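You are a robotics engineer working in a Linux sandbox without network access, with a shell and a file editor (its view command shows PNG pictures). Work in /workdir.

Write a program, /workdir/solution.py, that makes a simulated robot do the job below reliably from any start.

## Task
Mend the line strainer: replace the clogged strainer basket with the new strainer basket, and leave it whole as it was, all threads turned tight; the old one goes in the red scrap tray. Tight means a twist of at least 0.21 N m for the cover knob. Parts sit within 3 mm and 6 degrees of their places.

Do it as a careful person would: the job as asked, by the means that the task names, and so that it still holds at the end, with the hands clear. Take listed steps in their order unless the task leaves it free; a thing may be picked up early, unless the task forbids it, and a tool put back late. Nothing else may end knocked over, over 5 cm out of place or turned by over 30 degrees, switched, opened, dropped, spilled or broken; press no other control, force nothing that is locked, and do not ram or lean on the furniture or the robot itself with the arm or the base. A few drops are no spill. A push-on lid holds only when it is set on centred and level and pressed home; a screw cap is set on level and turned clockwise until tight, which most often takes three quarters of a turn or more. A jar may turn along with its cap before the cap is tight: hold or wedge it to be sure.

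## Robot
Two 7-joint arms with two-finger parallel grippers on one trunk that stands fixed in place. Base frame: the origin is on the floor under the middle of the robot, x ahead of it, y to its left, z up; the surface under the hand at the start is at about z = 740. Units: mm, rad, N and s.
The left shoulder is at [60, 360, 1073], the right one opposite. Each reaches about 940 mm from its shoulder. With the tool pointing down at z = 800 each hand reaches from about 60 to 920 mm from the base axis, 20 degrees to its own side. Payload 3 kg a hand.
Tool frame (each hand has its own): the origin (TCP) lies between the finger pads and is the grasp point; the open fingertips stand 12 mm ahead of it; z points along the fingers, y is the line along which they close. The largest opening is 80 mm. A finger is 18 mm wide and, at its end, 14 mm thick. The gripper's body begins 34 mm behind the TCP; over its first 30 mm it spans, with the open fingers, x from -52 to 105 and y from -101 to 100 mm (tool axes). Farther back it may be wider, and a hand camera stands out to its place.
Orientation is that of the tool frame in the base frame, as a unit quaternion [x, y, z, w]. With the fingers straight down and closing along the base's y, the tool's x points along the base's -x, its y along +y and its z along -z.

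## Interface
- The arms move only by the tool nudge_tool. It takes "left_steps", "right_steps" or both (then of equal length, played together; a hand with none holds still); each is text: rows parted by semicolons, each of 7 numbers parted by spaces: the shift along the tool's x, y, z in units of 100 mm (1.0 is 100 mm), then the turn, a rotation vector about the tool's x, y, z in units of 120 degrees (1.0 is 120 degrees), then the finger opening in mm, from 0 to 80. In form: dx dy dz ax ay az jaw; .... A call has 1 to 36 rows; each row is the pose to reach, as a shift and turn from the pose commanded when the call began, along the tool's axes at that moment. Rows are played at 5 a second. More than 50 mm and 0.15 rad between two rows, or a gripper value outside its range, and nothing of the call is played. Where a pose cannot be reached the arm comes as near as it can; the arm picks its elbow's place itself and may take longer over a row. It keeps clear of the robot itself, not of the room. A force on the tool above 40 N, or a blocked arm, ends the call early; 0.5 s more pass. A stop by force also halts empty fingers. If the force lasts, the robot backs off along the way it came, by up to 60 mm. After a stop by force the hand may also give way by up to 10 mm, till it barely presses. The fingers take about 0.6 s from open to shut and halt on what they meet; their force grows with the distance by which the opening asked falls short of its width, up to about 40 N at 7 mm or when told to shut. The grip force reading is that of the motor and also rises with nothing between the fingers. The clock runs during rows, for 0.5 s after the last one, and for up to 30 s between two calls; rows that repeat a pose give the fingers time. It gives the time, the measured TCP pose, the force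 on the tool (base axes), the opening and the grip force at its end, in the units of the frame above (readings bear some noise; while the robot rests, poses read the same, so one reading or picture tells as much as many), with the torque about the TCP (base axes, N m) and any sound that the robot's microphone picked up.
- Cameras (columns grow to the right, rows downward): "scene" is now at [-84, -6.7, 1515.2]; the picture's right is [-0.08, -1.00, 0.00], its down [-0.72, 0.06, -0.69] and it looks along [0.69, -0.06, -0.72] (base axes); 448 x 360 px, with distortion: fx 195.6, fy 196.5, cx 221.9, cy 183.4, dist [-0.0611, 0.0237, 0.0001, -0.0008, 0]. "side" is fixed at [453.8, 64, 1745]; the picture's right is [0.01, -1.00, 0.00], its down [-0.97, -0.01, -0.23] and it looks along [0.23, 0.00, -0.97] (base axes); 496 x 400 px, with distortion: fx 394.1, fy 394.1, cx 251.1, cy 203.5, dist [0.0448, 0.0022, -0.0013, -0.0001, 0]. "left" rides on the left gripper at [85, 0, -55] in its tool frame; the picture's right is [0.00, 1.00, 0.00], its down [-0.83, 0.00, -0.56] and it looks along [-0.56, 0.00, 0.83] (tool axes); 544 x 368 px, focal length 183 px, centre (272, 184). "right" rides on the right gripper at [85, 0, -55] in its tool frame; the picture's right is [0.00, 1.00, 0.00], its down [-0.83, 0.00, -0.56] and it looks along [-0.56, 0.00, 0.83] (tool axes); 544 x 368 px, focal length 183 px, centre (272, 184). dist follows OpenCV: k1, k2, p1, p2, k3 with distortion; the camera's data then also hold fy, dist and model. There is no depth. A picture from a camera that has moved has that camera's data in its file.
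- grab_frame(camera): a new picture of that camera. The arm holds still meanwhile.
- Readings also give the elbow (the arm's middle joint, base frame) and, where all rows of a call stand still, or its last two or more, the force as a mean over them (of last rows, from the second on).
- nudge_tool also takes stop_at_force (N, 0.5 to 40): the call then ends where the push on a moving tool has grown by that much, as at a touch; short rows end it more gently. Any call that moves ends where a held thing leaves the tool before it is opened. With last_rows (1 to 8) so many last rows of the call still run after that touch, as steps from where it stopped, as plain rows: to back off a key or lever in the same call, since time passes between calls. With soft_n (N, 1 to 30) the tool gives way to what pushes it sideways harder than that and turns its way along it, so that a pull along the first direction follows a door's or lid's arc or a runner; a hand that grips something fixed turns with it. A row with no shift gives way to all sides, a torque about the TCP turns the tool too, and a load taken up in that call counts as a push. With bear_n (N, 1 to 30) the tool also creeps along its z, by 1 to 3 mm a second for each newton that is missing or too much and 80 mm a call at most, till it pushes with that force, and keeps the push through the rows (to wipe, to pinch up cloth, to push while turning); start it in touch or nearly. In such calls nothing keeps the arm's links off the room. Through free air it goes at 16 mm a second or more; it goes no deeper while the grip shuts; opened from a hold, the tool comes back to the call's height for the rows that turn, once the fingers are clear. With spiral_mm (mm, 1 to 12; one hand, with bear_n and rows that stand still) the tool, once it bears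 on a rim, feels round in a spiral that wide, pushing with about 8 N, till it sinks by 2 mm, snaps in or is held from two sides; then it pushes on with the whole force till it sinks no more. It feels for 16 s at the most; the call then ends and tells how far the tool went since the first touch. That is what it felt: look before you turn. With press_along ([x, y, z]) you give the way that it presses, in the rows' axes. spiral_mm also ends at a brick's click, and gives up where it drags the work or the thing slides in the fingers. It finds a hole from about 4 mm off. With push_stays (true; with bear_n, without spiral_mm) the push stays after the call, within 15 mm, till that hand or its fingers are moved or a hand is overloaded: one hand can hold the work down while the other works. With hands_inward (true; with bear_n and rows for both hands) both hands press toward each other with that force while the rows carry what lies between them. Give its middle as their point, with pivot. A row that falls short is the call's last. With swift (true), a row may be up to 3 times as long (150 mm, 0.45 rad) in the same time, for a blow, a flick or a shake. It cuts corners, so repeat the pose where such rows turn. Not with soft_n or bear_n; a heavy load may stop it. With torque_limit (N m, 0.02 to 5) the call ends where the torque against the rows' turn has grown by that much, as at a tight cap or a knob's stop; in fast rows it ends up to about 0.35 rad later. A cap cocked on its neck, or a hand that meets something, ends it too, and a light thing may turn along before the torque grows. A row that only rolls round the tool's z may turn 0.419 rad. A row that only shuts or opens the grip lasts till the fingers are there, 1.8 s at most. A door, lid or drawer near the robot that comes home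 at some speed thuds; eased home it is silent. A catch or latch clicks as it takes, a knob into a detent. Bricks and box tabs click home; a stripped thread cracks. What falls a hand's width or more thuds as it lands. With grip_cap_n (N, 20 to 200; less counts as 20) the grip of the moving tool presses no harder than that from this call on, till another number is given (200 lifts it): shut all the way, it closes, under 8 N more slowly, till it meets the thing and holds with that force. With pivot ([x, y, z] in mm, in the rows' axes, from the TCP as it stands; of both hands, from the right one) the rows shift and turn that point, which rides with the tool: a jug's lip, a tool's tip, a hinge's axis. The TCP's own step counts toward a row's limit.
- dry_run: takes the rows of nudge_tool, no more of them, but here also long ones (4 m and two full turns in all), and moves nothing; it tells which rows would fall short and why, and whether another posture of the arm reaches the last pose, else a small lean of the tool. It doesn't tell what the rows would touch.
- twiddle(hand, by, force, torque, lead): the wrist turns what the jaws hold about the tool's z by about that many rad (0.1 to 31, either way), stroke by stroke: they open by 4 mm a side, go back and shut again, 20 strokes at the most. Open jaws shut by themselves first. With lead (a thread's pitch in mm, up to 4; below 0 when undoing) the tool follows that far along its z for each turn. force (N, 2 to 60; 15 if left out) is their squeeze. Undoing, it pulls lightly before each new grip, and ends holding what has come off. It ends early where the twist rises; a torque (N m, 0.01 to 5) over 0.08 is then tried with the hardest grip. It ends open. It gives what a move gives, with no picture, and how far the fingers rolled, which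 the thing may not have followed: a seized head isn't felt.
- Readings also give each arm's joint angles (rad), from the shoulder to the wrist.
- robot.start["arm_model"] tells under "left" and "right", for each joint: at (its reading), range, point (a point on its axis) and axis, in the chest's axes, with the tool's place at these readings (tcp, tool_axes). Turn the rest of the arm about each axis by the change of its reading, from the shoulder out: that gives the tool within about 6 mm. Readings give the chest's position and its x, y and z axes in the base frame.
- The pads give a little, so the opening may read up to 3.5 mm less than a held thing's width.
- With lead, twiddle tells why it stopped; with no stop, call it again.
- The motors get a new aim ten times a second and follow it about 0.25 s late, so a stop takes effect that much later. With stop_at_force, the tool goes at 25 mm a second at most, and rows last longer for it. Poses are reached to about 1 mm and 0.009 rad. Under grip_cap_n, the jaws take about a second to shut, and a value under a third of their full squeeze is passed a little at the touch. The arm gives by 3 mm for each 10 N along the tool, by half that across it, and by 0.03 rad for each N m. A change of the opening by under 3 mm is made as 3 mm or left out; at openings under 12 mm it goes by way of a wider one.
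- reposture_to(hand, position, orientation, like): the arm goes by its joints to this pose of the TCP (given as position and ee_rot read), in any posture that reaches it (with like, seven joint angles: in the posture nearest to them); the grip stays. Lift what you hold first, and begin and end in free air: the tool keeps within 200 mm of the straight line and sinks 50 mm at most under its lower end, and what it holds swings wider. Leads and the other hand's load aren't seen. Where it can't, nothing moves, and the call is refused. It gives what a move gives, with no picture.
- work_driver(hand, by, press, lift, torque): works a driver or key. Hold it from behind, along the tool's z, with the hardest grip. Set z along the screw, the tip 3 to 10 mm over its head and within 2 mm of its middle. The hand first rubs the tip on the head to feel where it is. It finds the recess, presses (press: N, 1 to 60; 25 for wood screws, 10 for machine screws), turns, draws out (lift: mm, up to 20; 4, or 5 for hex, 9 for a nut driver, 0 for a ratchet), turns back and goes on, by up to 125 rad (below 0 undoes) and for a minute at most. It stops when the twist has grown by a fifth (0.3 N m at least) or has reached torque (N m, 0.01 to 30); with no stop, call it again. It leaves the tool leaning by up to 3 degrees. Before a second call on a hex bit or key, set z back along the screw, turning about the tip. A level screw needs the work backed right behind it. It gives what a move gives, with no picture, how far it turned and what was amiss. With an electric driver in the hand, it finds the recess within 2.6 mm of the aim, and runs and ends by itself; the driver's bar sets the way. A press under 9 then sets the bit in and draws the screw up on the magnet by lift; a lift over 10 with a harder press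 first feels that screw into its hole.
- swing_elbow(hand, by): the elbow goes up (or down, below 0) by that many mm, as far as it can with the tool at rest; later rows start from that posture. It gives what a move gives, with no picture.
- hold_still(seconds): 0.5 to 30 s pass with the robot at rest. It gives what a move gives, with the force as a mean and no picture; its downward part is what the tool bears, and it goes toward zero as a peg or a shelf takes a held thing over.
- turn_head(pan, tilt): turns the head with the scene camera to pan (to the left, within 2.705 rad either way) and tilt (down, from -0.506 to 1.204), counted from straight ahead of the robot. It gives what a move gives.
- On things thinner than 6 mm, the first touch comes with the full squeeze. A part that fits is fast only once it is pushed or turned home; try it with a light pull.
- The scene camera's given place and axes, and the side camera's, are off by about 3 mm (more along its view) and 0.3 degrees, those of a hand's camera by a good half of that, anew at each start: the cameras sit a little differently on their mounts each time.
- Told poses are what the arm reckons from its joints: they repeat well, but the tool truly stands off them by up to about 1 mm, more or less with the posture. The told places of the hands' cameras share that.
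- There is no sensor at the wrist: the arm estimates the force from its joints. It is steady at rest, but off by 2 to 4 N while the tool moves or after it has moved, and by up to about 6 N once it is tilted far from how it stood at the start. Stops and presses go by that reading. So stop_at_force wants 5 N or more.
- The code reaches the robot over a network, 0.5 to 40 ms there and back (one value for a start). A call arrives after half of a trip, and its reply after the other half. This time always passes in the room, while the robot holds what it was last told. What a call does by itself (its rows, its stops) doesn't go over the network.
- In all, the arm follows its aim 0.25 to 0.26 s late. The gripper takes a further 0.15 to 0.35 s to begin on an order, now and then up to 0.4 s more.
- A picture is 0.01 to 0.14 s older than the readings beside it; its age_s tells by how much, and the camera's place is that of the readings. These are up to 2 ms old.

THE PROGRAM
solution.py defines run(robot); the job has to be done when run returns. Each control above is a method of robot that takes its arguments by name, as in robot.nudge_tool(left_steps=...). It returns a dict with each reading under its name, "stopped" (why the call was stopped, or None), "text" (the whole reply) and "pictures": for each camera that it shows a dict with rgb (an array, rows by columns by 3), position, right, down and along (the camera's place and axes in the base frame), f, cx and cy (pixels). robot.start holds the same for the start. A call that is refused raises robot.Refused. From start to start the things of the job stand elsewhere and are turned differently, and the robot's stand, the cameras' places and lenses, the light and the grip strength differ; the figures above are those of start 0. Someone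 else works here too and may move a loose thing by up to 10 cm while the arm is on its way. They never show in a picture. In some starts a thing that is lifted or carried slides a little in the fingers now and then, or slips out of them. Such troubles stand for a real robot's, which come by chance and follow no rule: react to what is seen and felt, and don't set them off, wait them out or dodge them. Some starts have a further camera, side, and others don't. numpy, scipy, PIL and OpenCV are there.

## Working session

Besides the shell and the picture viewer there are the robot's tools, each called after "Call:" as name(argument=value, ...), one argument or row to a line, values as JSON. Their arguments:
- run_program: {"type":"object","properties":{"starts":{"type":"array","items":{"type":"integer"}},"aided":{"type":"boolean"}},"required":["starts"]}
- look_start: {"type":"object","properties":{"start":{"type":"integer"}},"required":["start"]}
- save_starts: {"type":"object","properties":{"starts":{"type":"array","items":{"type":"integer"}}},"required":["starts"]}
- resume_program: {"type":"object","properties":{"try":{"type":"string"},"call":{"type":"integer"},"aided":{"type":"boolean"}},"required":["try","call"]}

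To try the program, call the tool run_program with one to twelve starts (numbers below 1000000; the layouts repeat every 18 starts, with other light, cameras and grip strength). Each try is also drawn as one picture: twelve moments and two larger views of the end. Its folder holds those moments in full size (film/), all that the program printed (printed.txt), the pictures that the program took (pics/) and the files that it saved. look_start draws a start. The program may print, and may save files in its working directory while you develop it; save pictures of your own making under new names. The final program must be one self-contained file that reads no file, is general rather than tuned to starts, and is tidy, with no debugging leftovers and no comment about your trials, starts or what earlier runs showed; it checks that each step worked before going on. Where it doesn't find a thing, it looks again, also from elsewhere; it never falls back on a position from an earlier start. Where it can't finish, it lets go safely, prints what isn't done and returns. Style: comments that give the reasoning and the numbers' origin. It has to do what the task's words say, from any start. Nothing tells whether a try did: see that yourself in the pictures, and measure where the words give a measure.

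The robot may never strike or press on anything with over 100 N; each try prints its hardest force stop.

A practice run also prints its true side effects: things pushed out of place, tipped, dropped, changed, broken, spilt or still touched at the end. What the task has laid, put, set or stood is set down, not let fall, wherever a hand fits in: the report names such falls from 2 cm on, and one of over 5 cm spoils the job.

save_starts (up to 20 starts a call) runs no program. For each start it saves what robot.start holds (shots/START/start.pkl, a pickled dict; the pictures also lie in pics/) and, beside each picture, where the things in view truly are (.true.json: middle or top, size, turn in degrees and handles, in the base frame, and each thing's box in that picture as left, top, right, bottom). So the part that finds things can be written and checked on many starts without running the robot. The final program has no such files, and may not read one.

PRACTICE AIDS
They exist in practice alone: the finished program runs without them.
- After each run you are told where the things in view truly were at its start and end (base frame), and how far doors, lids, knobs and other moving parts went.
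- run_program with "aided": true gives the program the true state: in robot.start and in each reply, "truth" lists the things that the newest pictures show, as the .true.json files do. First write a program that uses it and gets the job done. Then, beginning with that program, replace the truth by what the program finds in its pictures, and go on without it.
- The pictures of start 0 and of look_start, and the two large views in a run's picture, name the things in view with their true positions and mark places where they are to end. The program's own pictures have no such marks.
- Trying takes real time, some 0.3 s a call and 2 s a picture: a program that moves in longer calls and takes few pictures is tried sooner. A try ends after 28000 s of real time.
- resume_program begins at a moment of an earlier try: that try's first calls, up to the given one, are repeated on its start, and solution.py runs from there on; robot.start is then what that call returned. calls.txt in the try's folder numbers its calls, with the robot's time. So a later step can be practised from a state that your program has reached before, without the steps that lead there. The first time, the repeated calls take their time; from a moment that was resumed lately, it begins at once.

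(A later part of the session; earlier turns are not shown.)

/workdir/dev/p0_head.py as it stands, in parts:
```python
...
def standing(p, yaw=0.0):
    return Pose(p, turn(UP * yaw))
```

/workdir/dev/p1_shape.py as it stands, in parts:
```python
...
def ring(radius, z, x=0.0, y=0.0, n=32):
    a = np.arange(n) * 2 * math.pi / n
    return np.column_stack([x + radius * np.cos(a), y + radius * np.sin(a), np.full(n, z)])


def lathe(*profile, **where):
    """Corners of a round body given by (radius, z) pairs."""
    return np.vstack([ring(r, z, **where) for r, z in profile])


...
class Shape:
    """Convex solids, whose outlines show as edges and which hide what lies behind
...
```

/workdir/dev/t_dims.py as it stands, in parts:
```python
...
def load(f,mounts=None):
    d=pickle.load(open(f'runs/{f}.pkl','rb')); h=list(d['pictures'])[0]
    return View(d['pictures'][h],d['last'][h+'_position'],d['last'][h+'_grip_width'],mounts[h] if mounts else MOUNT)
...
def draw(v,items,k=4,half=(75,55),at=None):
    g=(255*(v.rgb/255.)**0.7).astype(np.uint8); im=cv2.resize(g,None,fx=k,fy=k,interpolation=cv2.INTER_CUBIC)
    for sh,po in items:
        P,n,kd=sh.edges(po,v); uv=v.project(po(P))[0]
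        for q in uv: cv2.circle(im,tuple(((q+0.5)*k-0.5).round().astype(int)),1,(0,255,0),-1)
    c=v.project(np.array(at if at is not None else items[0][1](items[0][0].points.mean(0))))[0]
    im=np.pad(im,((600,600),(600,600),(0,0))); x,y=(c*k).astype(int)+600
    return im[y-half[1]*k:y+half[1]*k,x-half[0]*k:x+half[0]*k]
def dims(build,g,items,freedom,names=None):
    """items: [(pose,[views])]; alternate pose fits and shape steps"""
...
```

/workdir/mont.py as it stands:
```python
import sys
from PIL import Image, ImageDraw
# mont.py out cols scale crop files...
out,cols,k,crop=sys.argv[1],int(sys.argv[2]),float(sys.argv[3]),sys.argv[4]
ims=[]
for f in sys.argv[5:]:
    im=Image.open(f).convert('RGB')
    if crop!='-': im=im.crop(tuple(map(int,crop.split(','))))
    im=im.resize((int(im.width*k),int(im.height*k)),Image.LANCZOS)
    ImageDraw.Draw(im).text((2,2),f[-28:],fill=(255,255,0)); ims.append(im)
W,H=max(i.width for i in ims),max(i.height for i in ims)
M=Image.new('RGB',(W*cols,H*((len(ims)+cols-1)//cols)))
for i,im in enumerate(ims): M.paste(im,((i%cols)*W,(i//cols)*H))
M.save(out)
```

View /workdir/v/a.png

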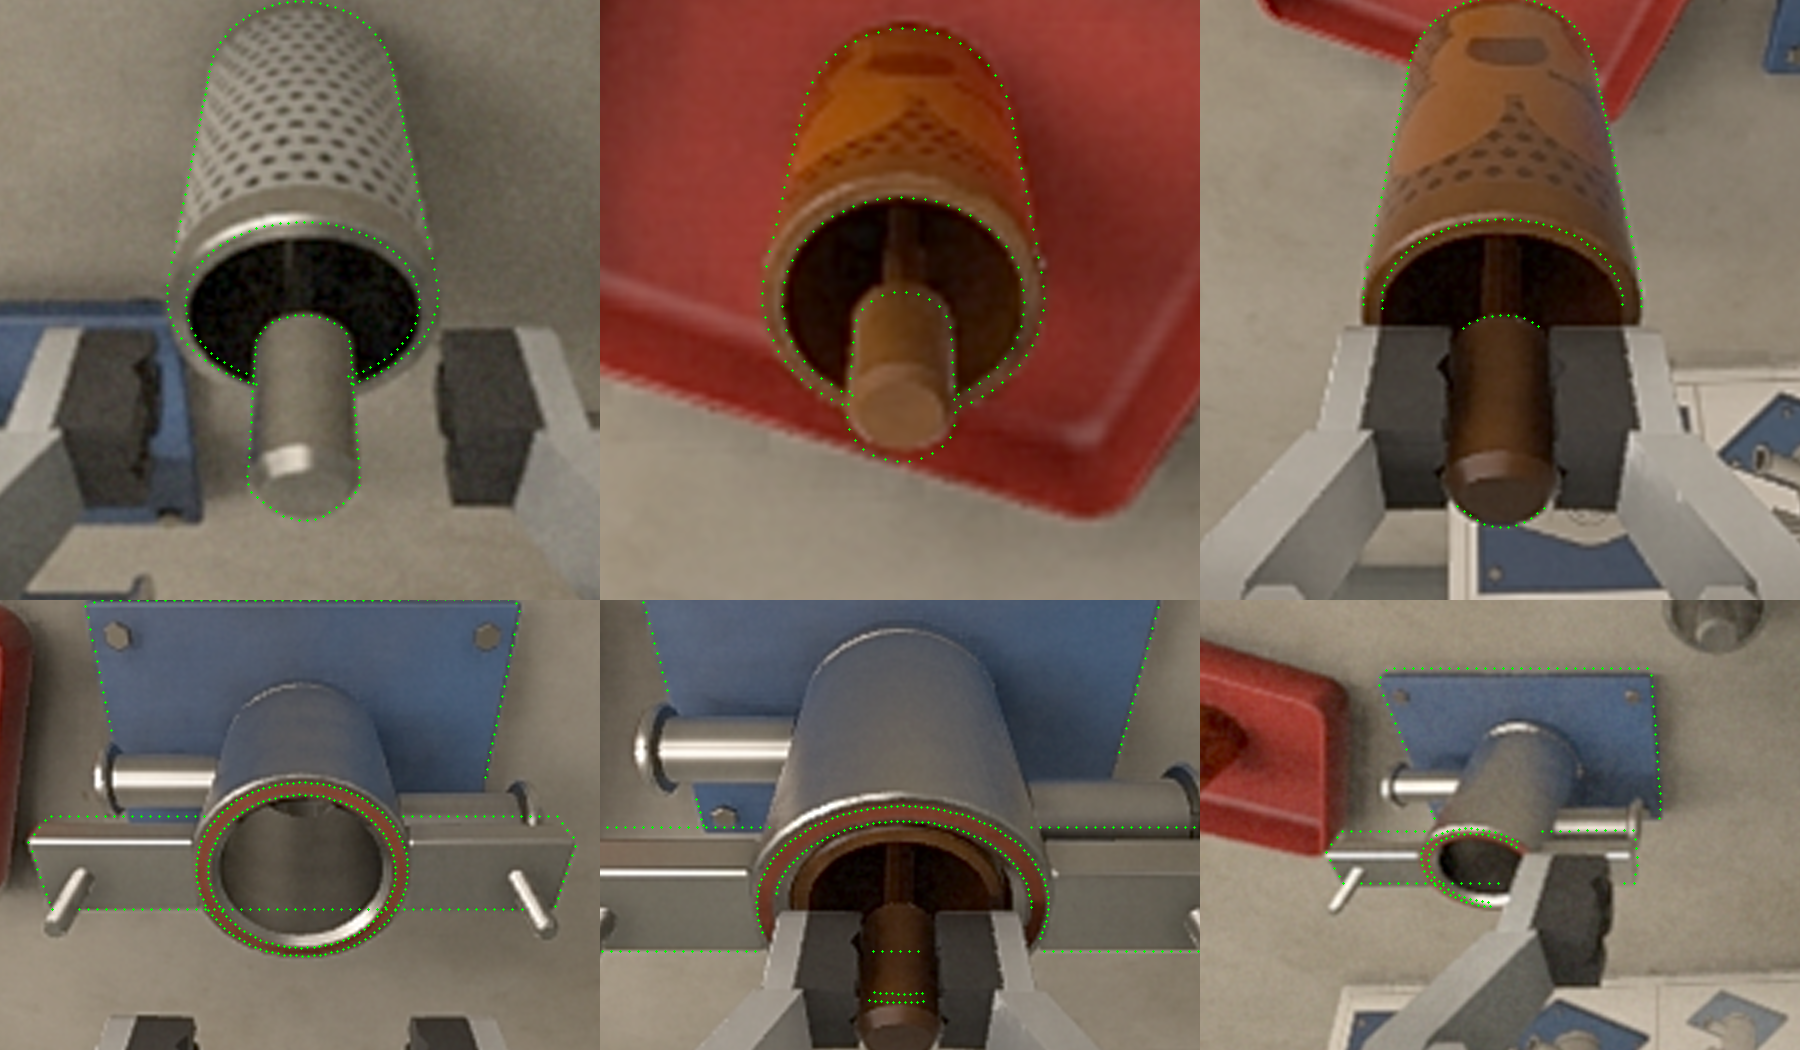

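View /workdir/v/b.png

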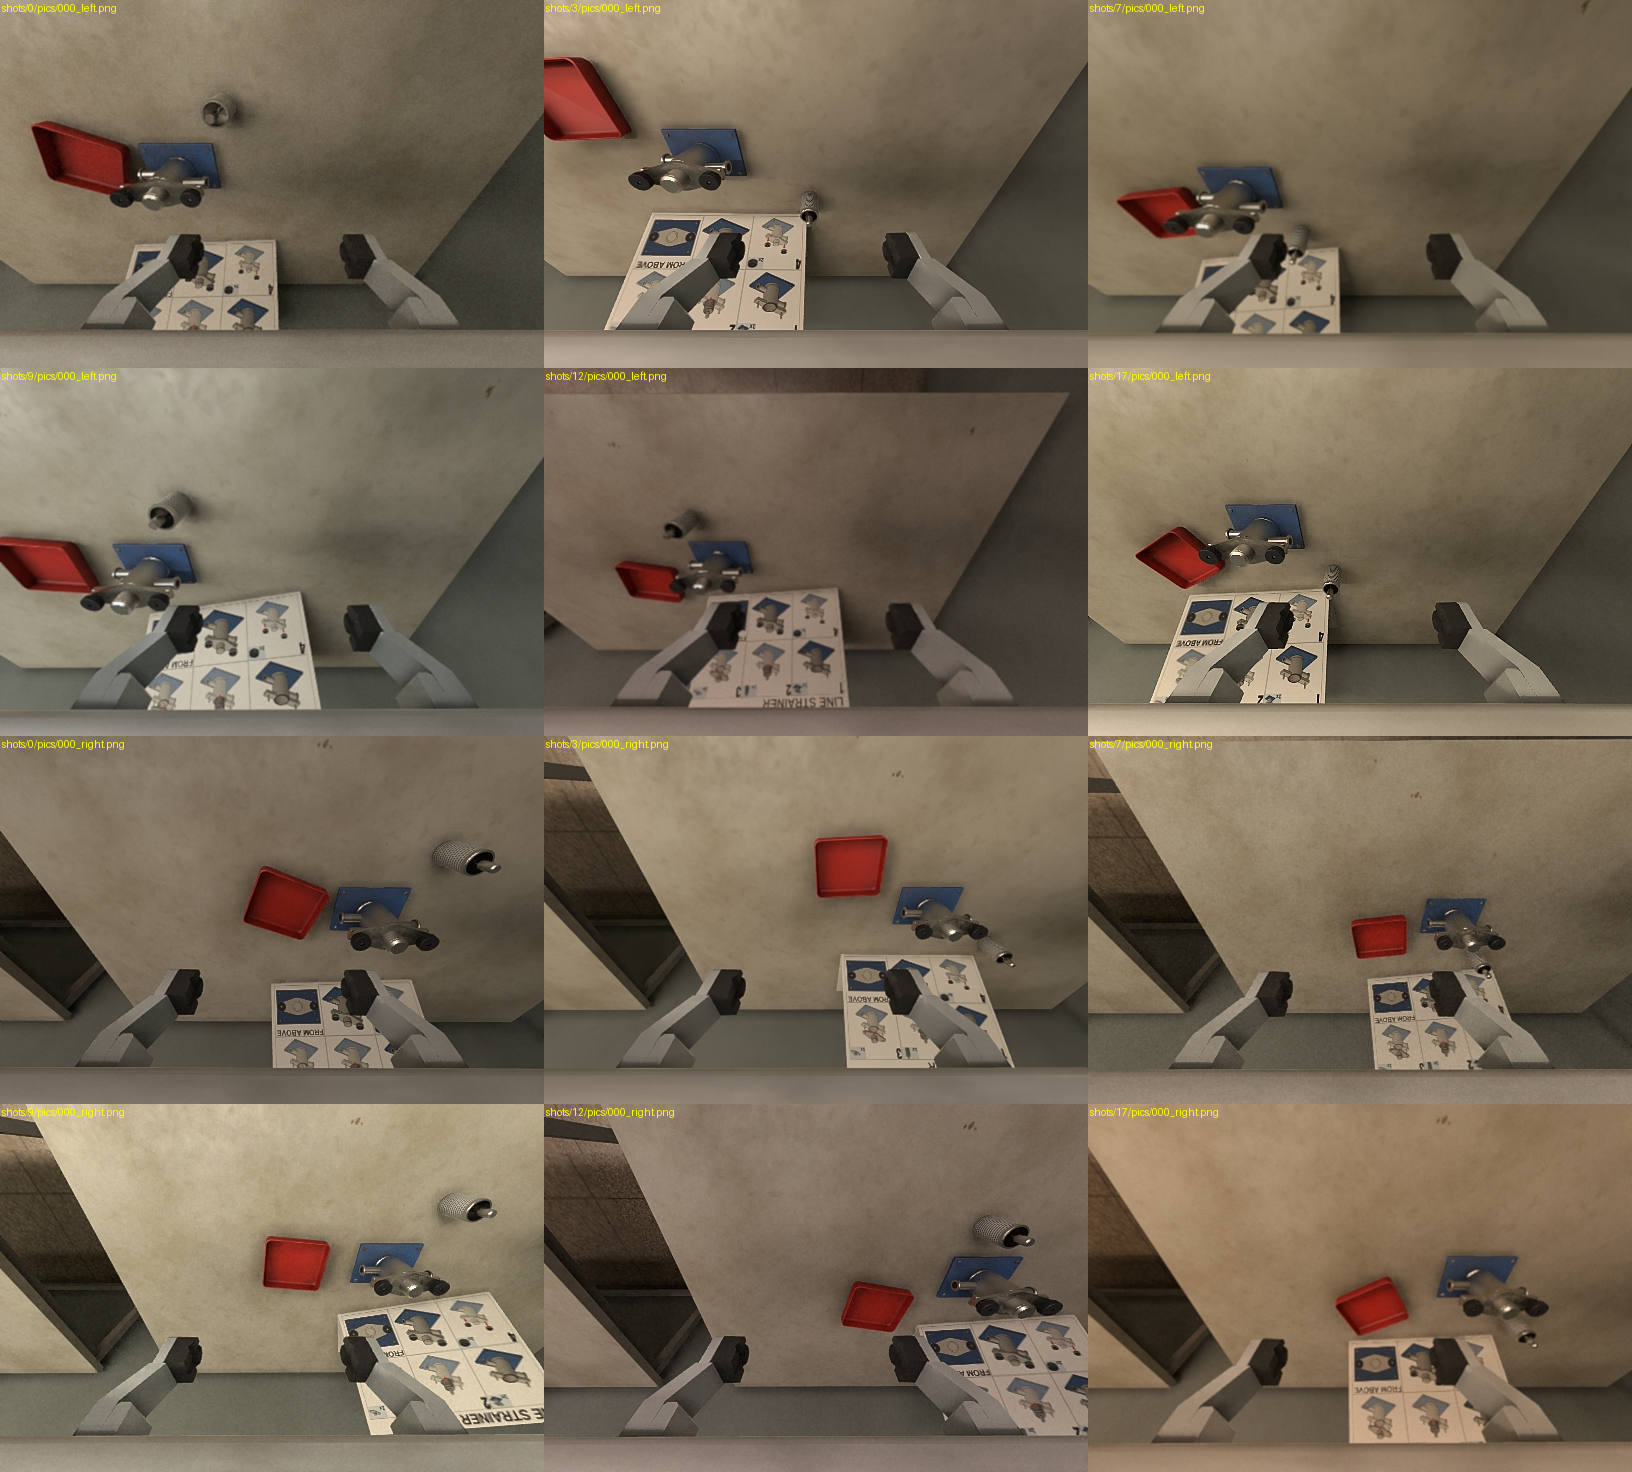

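```bash
cd /workdir; cat > /tmp/lay.py <<'E'
import json,pickle,numpy as np,glob
for s in range(18):
    d=pickle.load(open(f'shots/{s}/start.pkl','rb'))
    T={}
    for f in glob.glob(f'shots/{s}/pics/*.true.json'):
        for t in json.load(open(f))['things']:
            if 'centre' in t: T[t['name']]=t
    S={'l':np.array([60,360]),'r':np.array([60,-360])}
    def g(n):
        t=T[n]; c=np.array(t['centre'][:2]); return '%4d,%4d y%4d L%3d R%3d'%(c[0],c[1],t['yaw'],np.linalg.norm(c-S['l']),np.linalg.norm(c-S['r']))
    others=[(k,v['centre'],v['size'],v['yaw']) for k,v in T.items() if k not in('strainer housing','new strainer basket','red scrap tray','cover knob','strainer cover')]
    print(s,'H',g('strainer housing'),'| N',g('new strainer basket'),'| T',g('red scrap tray'),[ (o[0][:8],o[1][:2],o[3]) for o in others], np.round(d['left_position']),np.round(d['right_position']), d['chest position'])
E
python /tmp/lay.py; python - <<'E'
import pickle,json
d=pickle.load(open('/workdir/shots/0/start.pkl','rb'))
print(d.keys()); print(json.dumps(d['arm_model'])[:2500])
E
```

```text
0 H  720,  50 y -90 L729 R776 | N  595, 159 y 168 L571 R745 | T  704,-138 y-111 L814 R681 [] [ 614.  245. 1039.] [ 593. -164. 1042.] [0.0, 0.1, 1073.0]
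1 H  720, 100 y -90 L709 R804 | N  541, 130 y 115 L533 R686 | T  610,-143 y-117 L745 R591 [] [ 515.  223. 1100.] [ 499. -136. 1032.] [-0.1, 0.1, 1073.0]
2 H  770, 150 y -90 L740 R874 | N  577, 142 y 175 L561 R720 | T  642, -65 y -59 L720 R652 [] [ 546.  354. 1016.] [ 544. -158. 1120.] [-0.2, -0.0, 1072.9]
3 H  720,  50 y -90 L729 R776 | N  843, 272 y   7 L787 R1006 | T  614,-164 y -87 L762 R587 [] [ 635.  286. 1058.] [ 563. -239. 1107.] [-0.0, 0.1, 1072.8]
4 H  720,  50 y -90 L729 R776 | N  626, 181 y -79 L593 R782 | T  721,-182 y-119 L854 R684 [] [ 481.  221. 1038.] [ 521. -166. 1072.] [-0.0, 0.1, 1073.1]
5 H  720,  50 y -90 L729 R776 | N  820, 144 y -73 L790 R911 | T  662,-173 y -81 L804 R630 [] [ 627.  225. 1087.] [ 506. -187. 1088.] [0.1, -0.1, 1072.9]
6 H  720,  50 y -90 L729 R776 | N  665, 292 y  10 L608 R889 | T  761,-146 y -62 L864 R732 [] [ 506.  223. 1122.] [ 566. -182. 1070.] [0.0, -0.0, 1073.0]
7 H  770,  50 y -90 L774 R819 | N  908, 157 y -90 L871 R993 | T  836,-140 y -83 L923 R806 [] [ 618.  305. 1019.] [ 583. -196. 1106.] [0.1, 0.2, 1073.2]
8 H  720,  50 y -90 L729 R776 | N  822, 230 y   1 L773 R963 | T  746,-183 y-106 L874 R708 [] [ 525.  220. 1122.] [ 601. -257. 1116.] [0.2, 0.0, 1072.8]
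9 H  720,  50 y -90 L729 R776 | N  579, 140 y  78 L563 R720 | T  717,-183 y -96 L852 R680 [('leaflet', [945.0, 192.0], -78.0)] [ 551.  308. 1018.] [ 592. -238. 1110.] [0.1, 0.2, 1072.8]
10 H  720,  50 y -90 L729 R776 | N  703, 274 y  92 L648 R902 | T  633,-167 y -85 L778 R604 [] [ 530.  242. 1041.] [ 553. -234. 1022.] [-0.2, 0.0, 1073.0]
11 H  720,  50 y -90 L729 R776 | N  588,  53 y   5 L610 R670 | T  708,-135 y -96 L815 R685 [] [ 548.  264. 1057.] [ 579. -214. 1055.] [-0.2, 0.1, 1072.8]
dict_keys(['stopped', 'text', 't', 'left_position', 'left_ee_rot', 'left_force', 'left_torque', 'left_grip_width', 'left_finger_force', 'left_joint angles', 'left_elbow', 'right_position', 'right_ee_rot', 'right_force', 'right_torque', 'right_grip_width', 'right_finger_force', 'right_joint angles', 'right_elbow', 'chest position', 'chest axes', 'head pan, tilt', 'pictures', 'arm_model'])
{"left": {"at": [0.12147, 0.0843, 0.085, 2.04954, -0.00855, 1.00775, 0.21066], "range": [[-2.86234, 2.86234], [-1.72788, 1.72788], [-2.86234, 2.86234], [0.10472, 3.03687], [-2.86234, 2.86234], [-0.57596, 3.12414], [-3.64774, 2.07694]], "point": [[60.0, 360.0, 0.0], [60.0, 360.0, 0.0], [86.4, 356.8, 314.9], [166.9, 339.9, 308.0], [527.7, 263.5, 172.9], [527.7, 263.5, 172.9], [613.8, 245.1, 65.9]], "axis": [[0.0, 0.0, -1.0], [0.1211, 0.9926, 0.0], [-0.0836, 0.0102, -0.9964], [0.2046, 0.9788, -0.0071], [-0.8271, 0.1768, 0.5335], [0.2091, 0.9779, 0.0], [-0.0003, 0.0, 1.0]], "slides": [false, false, false, false, false, false, false], "tcp": [613.8, 245.1, -34.1], "tool_axes": [[-1.0, 0.0001, -0.0003], [0.0001, 1.0, 0.0], [0.0003, 0.0, -1.0]]}, "right": {"at": [0.2632, 0.08622, 0.09198, 2.03715, -0.00925, 1.0184, 0.35989], "range": [[-2.86234, 2.86234], [-1.72788, 1.72788], [-2.86234, 2.86234], [0.10472, 3.03687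], [-2.86234, 2.86234], [-0.57596, 3.12414], [-3.64774, 2.07694]], "point": [[60.0, -360.0, 0.0], [60.0, -360.0, 0.0], [86.3, -352.9, 314.8], [163.3, -324.3, 307.7], [510.1, -194.7, 176.6], [510.1, -194.7, 176.6], [592.5, -163.7, 69.6]], "axis": [[0.0, 0.0, 1.0], [-0.2601, 0.9656, 0.0], [0.0832, 0.0224, 0.9963], [-0.3475, 0.9377, 0.0079], [0.7969, 0.2997, -0.5245], [-0.352, 0.936, 0.0], [0.0001, 0.0001, -1.0]], "slides": [false, false, false, false, false, false, false], "tcp": [592.5, -163.7, -30.4], "tool_axes": [[-1.0, 0.0001, -0.0001], [0.0001, 1.0, 0.0001], [0.0001, 0.0001, -1.0]]}}Traceback (most recent call last):
  File "/tmp/lay.py", line 12, in <module>
    print(s,'H',g('strainer housing'),'| N',g('new strainer basket'),'| T',g('red scrap tray'),[ (o[0][:8],o[1][:2],o[3]) for o in others], np.round(d['left_position']),np.round(d['right_position']), d['chest position'])
                ~^^^^^^^^^^^^^^^^^^^^
  File "/tmp/lay.py", line 10, in g
    t=T[n]; c=np.array(t['centre'][:2]); return '%4d,%4d y%4d L%3d R%3d'%(c[0],c[1],t['yaw'],np.linalg.norm(c-S['l']),np.linalg.norm(c-S['r']))
      ~^^^
KeyError: 'strainer housing'
```

```bash
cd /workdir; python mont.py v/b.png 3 1.2 - shots/{0,3,7,9,12,17}/pics/000_scene.png; ls runs/006_start0 runs/006_start0/pics | head -40; cat runs/006_start0/calls.txt | tail -5 | cut -c1-200
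```

```text
runs/006_start0:
c0.pkl
c1.pkl
calls.txt
film
film.png
k0.pkl
k1.pkl
pics
printed.txt
solution.py
tw0.pkl
tw1.pkl
tw2.pkl

runs/006_start0/pics:
145_left.json
145_left.png
147_left.json
147_left.png
157_left.json
157_left.png
159_left.json
159_left.png
162_left.json
162_left.png
165_left.json
165_left.png
168_left.json
168_left.png
177_left.json
177_left.png
179_left.json
179_left.png
182_left.json
182_left.png
185_left.json
185_left.png
188_left.json
188_left.png
161 833.1 s twiddle
162 833.1 s grab_frame
163 904.3 s twiddle
164 904.3 s grab_frame
165 905.2 s nudge_tool
```

View /workdir/v/b.png

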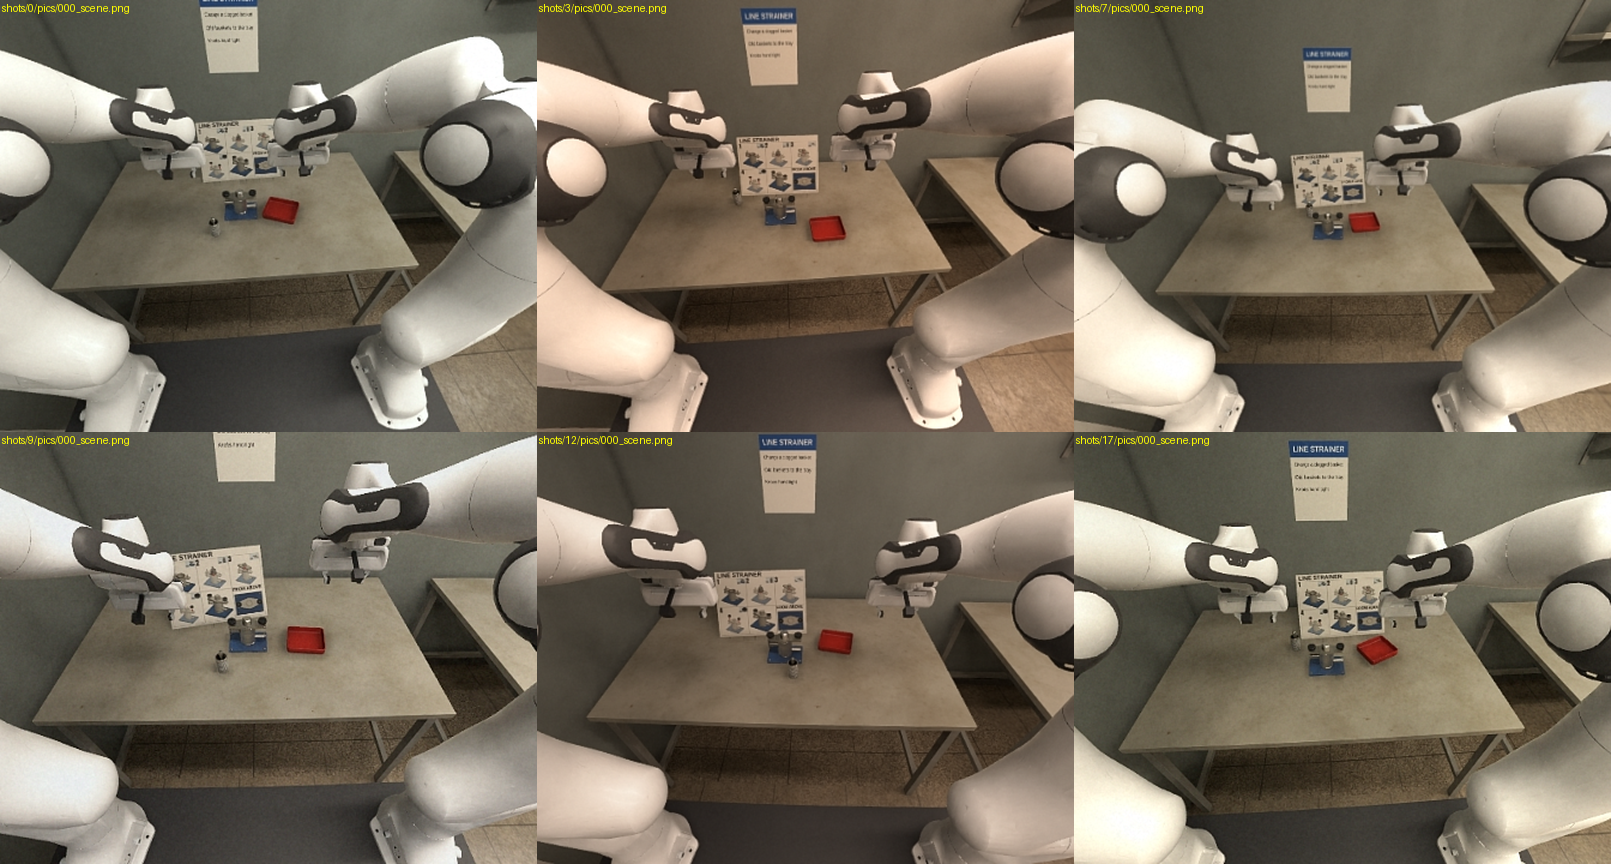

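```bash
cd /workdir; sed -i "s/        t=T\[n\];/        if n not in T: return 'none'\n        t=T[n];/" /tmp/lay.py; python /tmp/lay.py | tail -6; python - <<'E'
import json,glob
for s in (12,9):
  for f in sorted(glob.glob(f'/workdir/shots/{s}/pics/*.true.json')):
    print(f,[(t['name'],t.get('centre'),t.get('size'),t['yaw']) for t in json.load(open(f))['things'] if 'centre' in t and t['name'] in ('leaflet','strainer cover')])
E
cat runs/006_start0/printed.txt | tail -20 | cut -c1-250; cat runs/005_start0/solution.py | sed -n '/^def run/,$p'; cat runs/006_start0/solution.py | sed -n '/^def run/,$p'
```

```text
12 H none | N  649,  59 y-154 L661 R722 | T  854,-129 y-101 L932 R826 [] [ 551.  359. 1102.] [ 628. -280. 1062.] [0.0, -0.2, 1072.9]
13 H  770,   0 y -90 L796 R796 | N  823, 193 y -37 L781 R942 | T  763,-234 y-125 L920 R714 [] [ 495.  200. 1076.] [ 615. -282. 1052.] [-0.1, 0.1, 1073.1]
14 H  720, 150 y -90 L692 R834 | N  680, 279 y 127 L625 R890 | T  689, -63 y-117 L758 R695 [] [ 403.  330. 1040.] [ 521.  -94. 1087.] [0.0, -0.2, 1073.2]
15 H  720,   0 y -90 L751 R751 | N  618,  11 y-114 L658 R670 | T  717,-205 y -72 L866 R675 [] [ 564.  252. 1040.] [ 564. -264. 1089.] [-0.0, 0.1, 1072.9]
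16 H  720,  50 y -90 L729 R776 | N  537,  43 y  54 L572 R624 | T  794,-183 y -86 L913 R755 [] [ 519.  175. 1116.] [ 603. -261. 1064.] [0.1, -0.1, 1073.0]
17 H  720,   0 y -90 L751 R751 | N  850, 140 y 130 L820 R934 | T  804,-234 y -62 L952 R754 [] [ 615.  212. 1067.] [ 583. -266. 1055.] [-0.1, 0.1, 1073.0]
/workdir/shots/12/pics/000_left.true.json [('strainer cover', [770.0, 100.0, 853.0], [142.0, 58.0, 34.0], -90.0)]
/workdir/shots/12/pics/000_right.true.json [('strainer cover', [770.0, 100.0, 853.0], [142.0, 58.0, 34.0], -90.0)]
/workdir/shots/12/pics/000_scene.true.json [('strainer cover', [770.0, 100.0, 853.0], [142.0, 58.0, 34.0], -90.0)]
/workdir/shots/12/pics/000_side.true.json [('strainer cover', [770.0, 100.0, 853.0], [142.0, 58.0, 34.0], -90.0)]
/workdir/shots/9/pics/000_left.true.json [('strainer cover', [720.0, 50.0, 853.0], [142.0, 58.0, 34.0], -90.0), ('leaflet', [945.0, 192.0, 873.0], [420.0, 193.0, 265.0], -78.0)]
/workdir/shots/9/pics/000_right.true.json [('strainer cover', [720.0, 50.0, 853.0], [142.0, 58.0, 34.0], -90.0), ('leaflet', [945.0, 192.0, 873.0], [420.0, 193.0, 265.0], -78.0)]
/workdir/shots/9/pics/000_scene.true.json [('strainer cover', [720.0, 50.0, 853.0], [142.0, 58.0, 34.0], -90.0), ('leaflet', [945.0, 192.0, 873.0], [420.0, 193.0, 265.0], -78.0)]
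/workdir/shots/9/pics/000_side.true.json [('strainer cover', [720.0, 50.0, 853.0], [142.0, 58.0, 34.0], -90.0), ('leaflet', [945.0, 192.0, 873.0], [420.0, 193.0, 265.0], -78.0)]
   T cover knob [719.0, 108.0, 852.0] [32.0, 32.0, 18.0] 11.0 0 [843.0, 861.0]
   T cover knob [719.0, -8.0, 858.0] [32.0, 32.0, 18.0] -91.0 0 [849.0, 867.0]
    ['fingers rolled: 19.897', 'strokes: 7']
tw | t 758.9 p [719.4  -7.6 860.1] yaw 2.090 z [ 0.24 -0.27] F [-0.3, -0.6, 0.2] T [-0.05, -0.1, -0.13] w 48.5 0.1 q7 -3.409 stop None []
   T cover knob [719.0, 108.0, 852.0] [32.0, 32.0, 18.0] 11.0 0 [843.0, 861.0]
   T cover knob [719.0, -8.0, 855.0] [32.0, 32.0, 18.0] -151.0 0 [846.0, 864.0]
   T strainer housing [719.0, 50.0, 799.0] [150.0, 110.0, 118.0] -90.0 0 [740.0, 858.0]
    ['fingers rolled: 9.425', 'strokes: 4']
tw | t 833.1 p [719.4  -5.9 859.8] yaw 2.094 z [-0.1   0.06] F [-0.6, -0.9, 1.1] T [0.01, -0.19, -0.09] w 80.0 0.0 q7 -3.407 stop None []
   T cover knob [718.0, 110.0, 852.0] [32.0, 32.0, 18.0] 11.0 0 [843.0, 861.0]
   T cover knob [719.0, -6.0, 853.0] [32.0, 32.0, 18.0] 29.0 0 [844.0, 862.0]
   T strainer housing [718.0, 52.0, 799.0] [150.0, 110.0, 118.0] -89.0 0 [740.0, 858.0]
    ['stopped: the force on the tool changed by as much as was asked; the commanded pose is now the measured one', 'fingers rolled: 8.587', 'strokes: 4']
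tw | t 904.3 p [719.8  -5.3 882.6] yaw -2.921 z [-0.11 -0.01] F [-0.7, -1.4, 0.6] T [0.18, -0.11, -0.03] w 80.0 0.0 q7 -2.222 stop the force on the tool changed by as much as was asked; the commanded pose is now the measured one []
   T cover knob [718.0, 110.0, 852.0] [32.0, 32.0, 18.0] 12.0 0 [843.0, 861.0]
   T cover knob [719.0, -6.0, 852.0] [32.0, 32.0, 18.0] -122.0 0 [843.0, 861.0]
   T strainer housing [719.0, 52.0, 799.0] [150.0, 110.0, 118.0] -89.0 0 [740.0, 858.0]
go [719.8  -5.3 927.6] | t 905.2 p [718.7  -5.2 926.4] yaw -2.921 z [ 0.01 -0.11] F [1.0, -2.5, -0.3] T [0.08, -0.03, 0.2] w 46.0 0.1 q7 -2.231 stop None []
   T cover knob [718.0, 110.0, 852.0] [32.0, 32.0, 18.0] 12.0 0 [843.0, 861.0]
   T cover knob [719.0, -6.0, 852.0] [32.0, 32.0, 18.0] -122.0 0 [843.0, 861.0]
def run(robot):
    x=X(robot)
    x.call('hold_still',seconds=0.5)
    x.jaw['left']=40
    x.go('left',[720,50,920]); x.go('left',[560,300,950])
    x.go('right',[720,50,950],down(0),jaw=40); x.go('right',[720,50,885]); x.pic('right','r0')
    x.go('right',[719.5,50,853],step=15); x.pic('right','r1'); x.go('right',jaw=0); x.pic('right','r2')
    x.go('right',[719.5,50,900],step=10); x.show('clog'); x.pic('right','r3')
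    x.go('right',[719.5,50,965],step=15); x.show('clog','hous'); x.pic('right','r4')
    x.go('right',[704,-138,965]); x.pic('right','r5'); x.go('right',[704,-138,850]);  x.go('right',[704,-138,825],stop_at_force=6); x.show('clog'); x.pic('right','r6')
    x.go('right',jaw=40); x.go('right',[704,-138,900]); x.pic('right','r7'); x.show('clog')
    x.go('right',[720,50,900]); x.pic('right','r8'); x.go('right',[790,20,920]); x.pic('right','r9')
    x.go('right',[500,-400,1000])
    x.go('left',[595,159,950]); x.pic('left','n0'); x.go('left',[595,159,880]); x.pic('left','n1'); x.go('left',[595,159,850]); x.pic('left','n2')
    x.go('left',[595,159,831],step=15); x.pic('left','n3'); x.go('left',jaw=0); x.go('left',[595,159,965]); x.pic('left','n4'); x.show('new')
    x.go('left',[719.5,50,965]); x.go('left',[719.5,50,940]); x.pic('left','n5'); x.show('new')
    x.go('left',[719.5,50,845],stop_at_force=6); x.show('new'); x.pic('left','n6')
    x.go('left',jaw=50); x.go('left',[719.5,50,900]); x.pic('left','n7'); x.show('new','hous')
def run(robot):
    x=X(robot)
    x.call('hold_still',seconds=0.5)
    x.jaw['left']=50
    x.go('left',[739.5,299.5,900]); x.go('left',[739.5,299.5,790]); x.go('left',[739.5,299.5,766],step=8); x.go('left',[739.5,299.5,766],jaw=0)
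    x.go('left',[739.5,299.5,910]); x.show('cover'); x.go('left',[720,50,910]); x.go('left',[720,50,892],step=6); x.pic('left','c0'); x.show('strainer cover')
    x.go('left',[720,50,855],stop_at_force=6); x.show('strainer cover','hous');  x.pic('left','c1')
    x.go('left',jaw=46); x.go('left',[720,50,900]); x.show('strainer cover','hous')
    for (kx,ky),sy in (((640,279.5),108),((641,351),-8)):
        x.go('left',[kx,ky,900],down(0)); x.go('left',[kx,ky,775]); x.go('left',[kx,ky,755],step=8); x.go('left',[kx,ky,755],jaw=0)
        x.go('left',[kx,ky,900]); x.go('left',[720,sy,900]); x.go('left',[720,sy,880],step=7); x.show('knob'); x.pic('left','k0')
        x.go('left',[720,sy,855],stop_at_force=6); x.show('knob'); x.pic('left','k1')
        for i in range(6):
            o=x.call('twiddle',hand='left',by=31,force=30,lead=1.0,torque=0.35)
            x.extra(o); x.rep('left','tw',o)
            x.pic('left','tw%d'%i); x.show('knob','hous')
            if o['stopped']: break
        x.jaw['left']=46
        p,R=x.pose('left'); x.go('left',p+[0,0,45]); x.show('knob')
```

```bash
cd /workdir; cat > dev/t3.py <<'E'
exec(open('dev/t_dims.py').read().split("if __name__")[0])
L=lambda *fs:[load(f,M) for f in fs]; ims=[]
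def basket(r=21,z1=72,ri=18.5,rs=7,zs=75,top=99,rb=20.5):
    return Shape([(lathe((rb,0),(r,z1-8),(r,z1-1),(r-1,z1)),EITHER,2),(lathe((rs,zs),(rs,top-1.5),(rs-1.5,top)),EITHER,2)],[(ring(ri,z1),LIGHT,2)][:0]+[(ring(ri,z1),DARK,2)])
vs=L('005_start0/n1','005_start0/n3','005_start0/n2','005_start0/n0'); v2=L('005_start0/r7'); v3=L('005_start0/r5','005_start0/r4')
sh,po=dims(basket,[21,72,18.5,7,76,99,20.5],[(standing([595,159,740]),vs),(standing([704,-139,744]),v2),(standing([703.8,-137.5,874.5]),v3[:1])],[1,1,0,0,0,0]); ims+=[draw(vs[1],[(sh,po[0])],k=4,half=(75,75)),draw(v2[0],[(sh,po[1])],k=6,half=(50,50)),draw(v3[0],[(sh,po[2])],k=4,half=(75,75))]
for f in ('006_start0/c0','006_start0/k0','006_start0/k1'):
    v=load(f,M); ims.append(cv2.resize(v.rgb[100:340,152:392].astype(np.uint8),(600,600),interpolation=cv2.INTER_CUBIC))
Image.fromarray(np.vstack([np.hstack(ims[:3]),np.hstack(ims[3:6])])).save('v/a.png')
E
python dev/t3.py
```

```text
left [ 0.25 -0.47 -1.81] 1.0
right [0.06 0.78 0.02] 1.0
{'r': 21.41, 'z1': 70.45, 'ri': 17.96, 'rs': 7.09, 'zs': 75.22, 'top': 97.62, 'rb': 21.45} inl 0.84 [(array([596.71, 159.58, 740.  ]), 0.0), (array([ 705.13, -139.16,  744.  ]), 0.0), (array([ 705.34, -137.34,  874.5 ]), 0.0)]
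```

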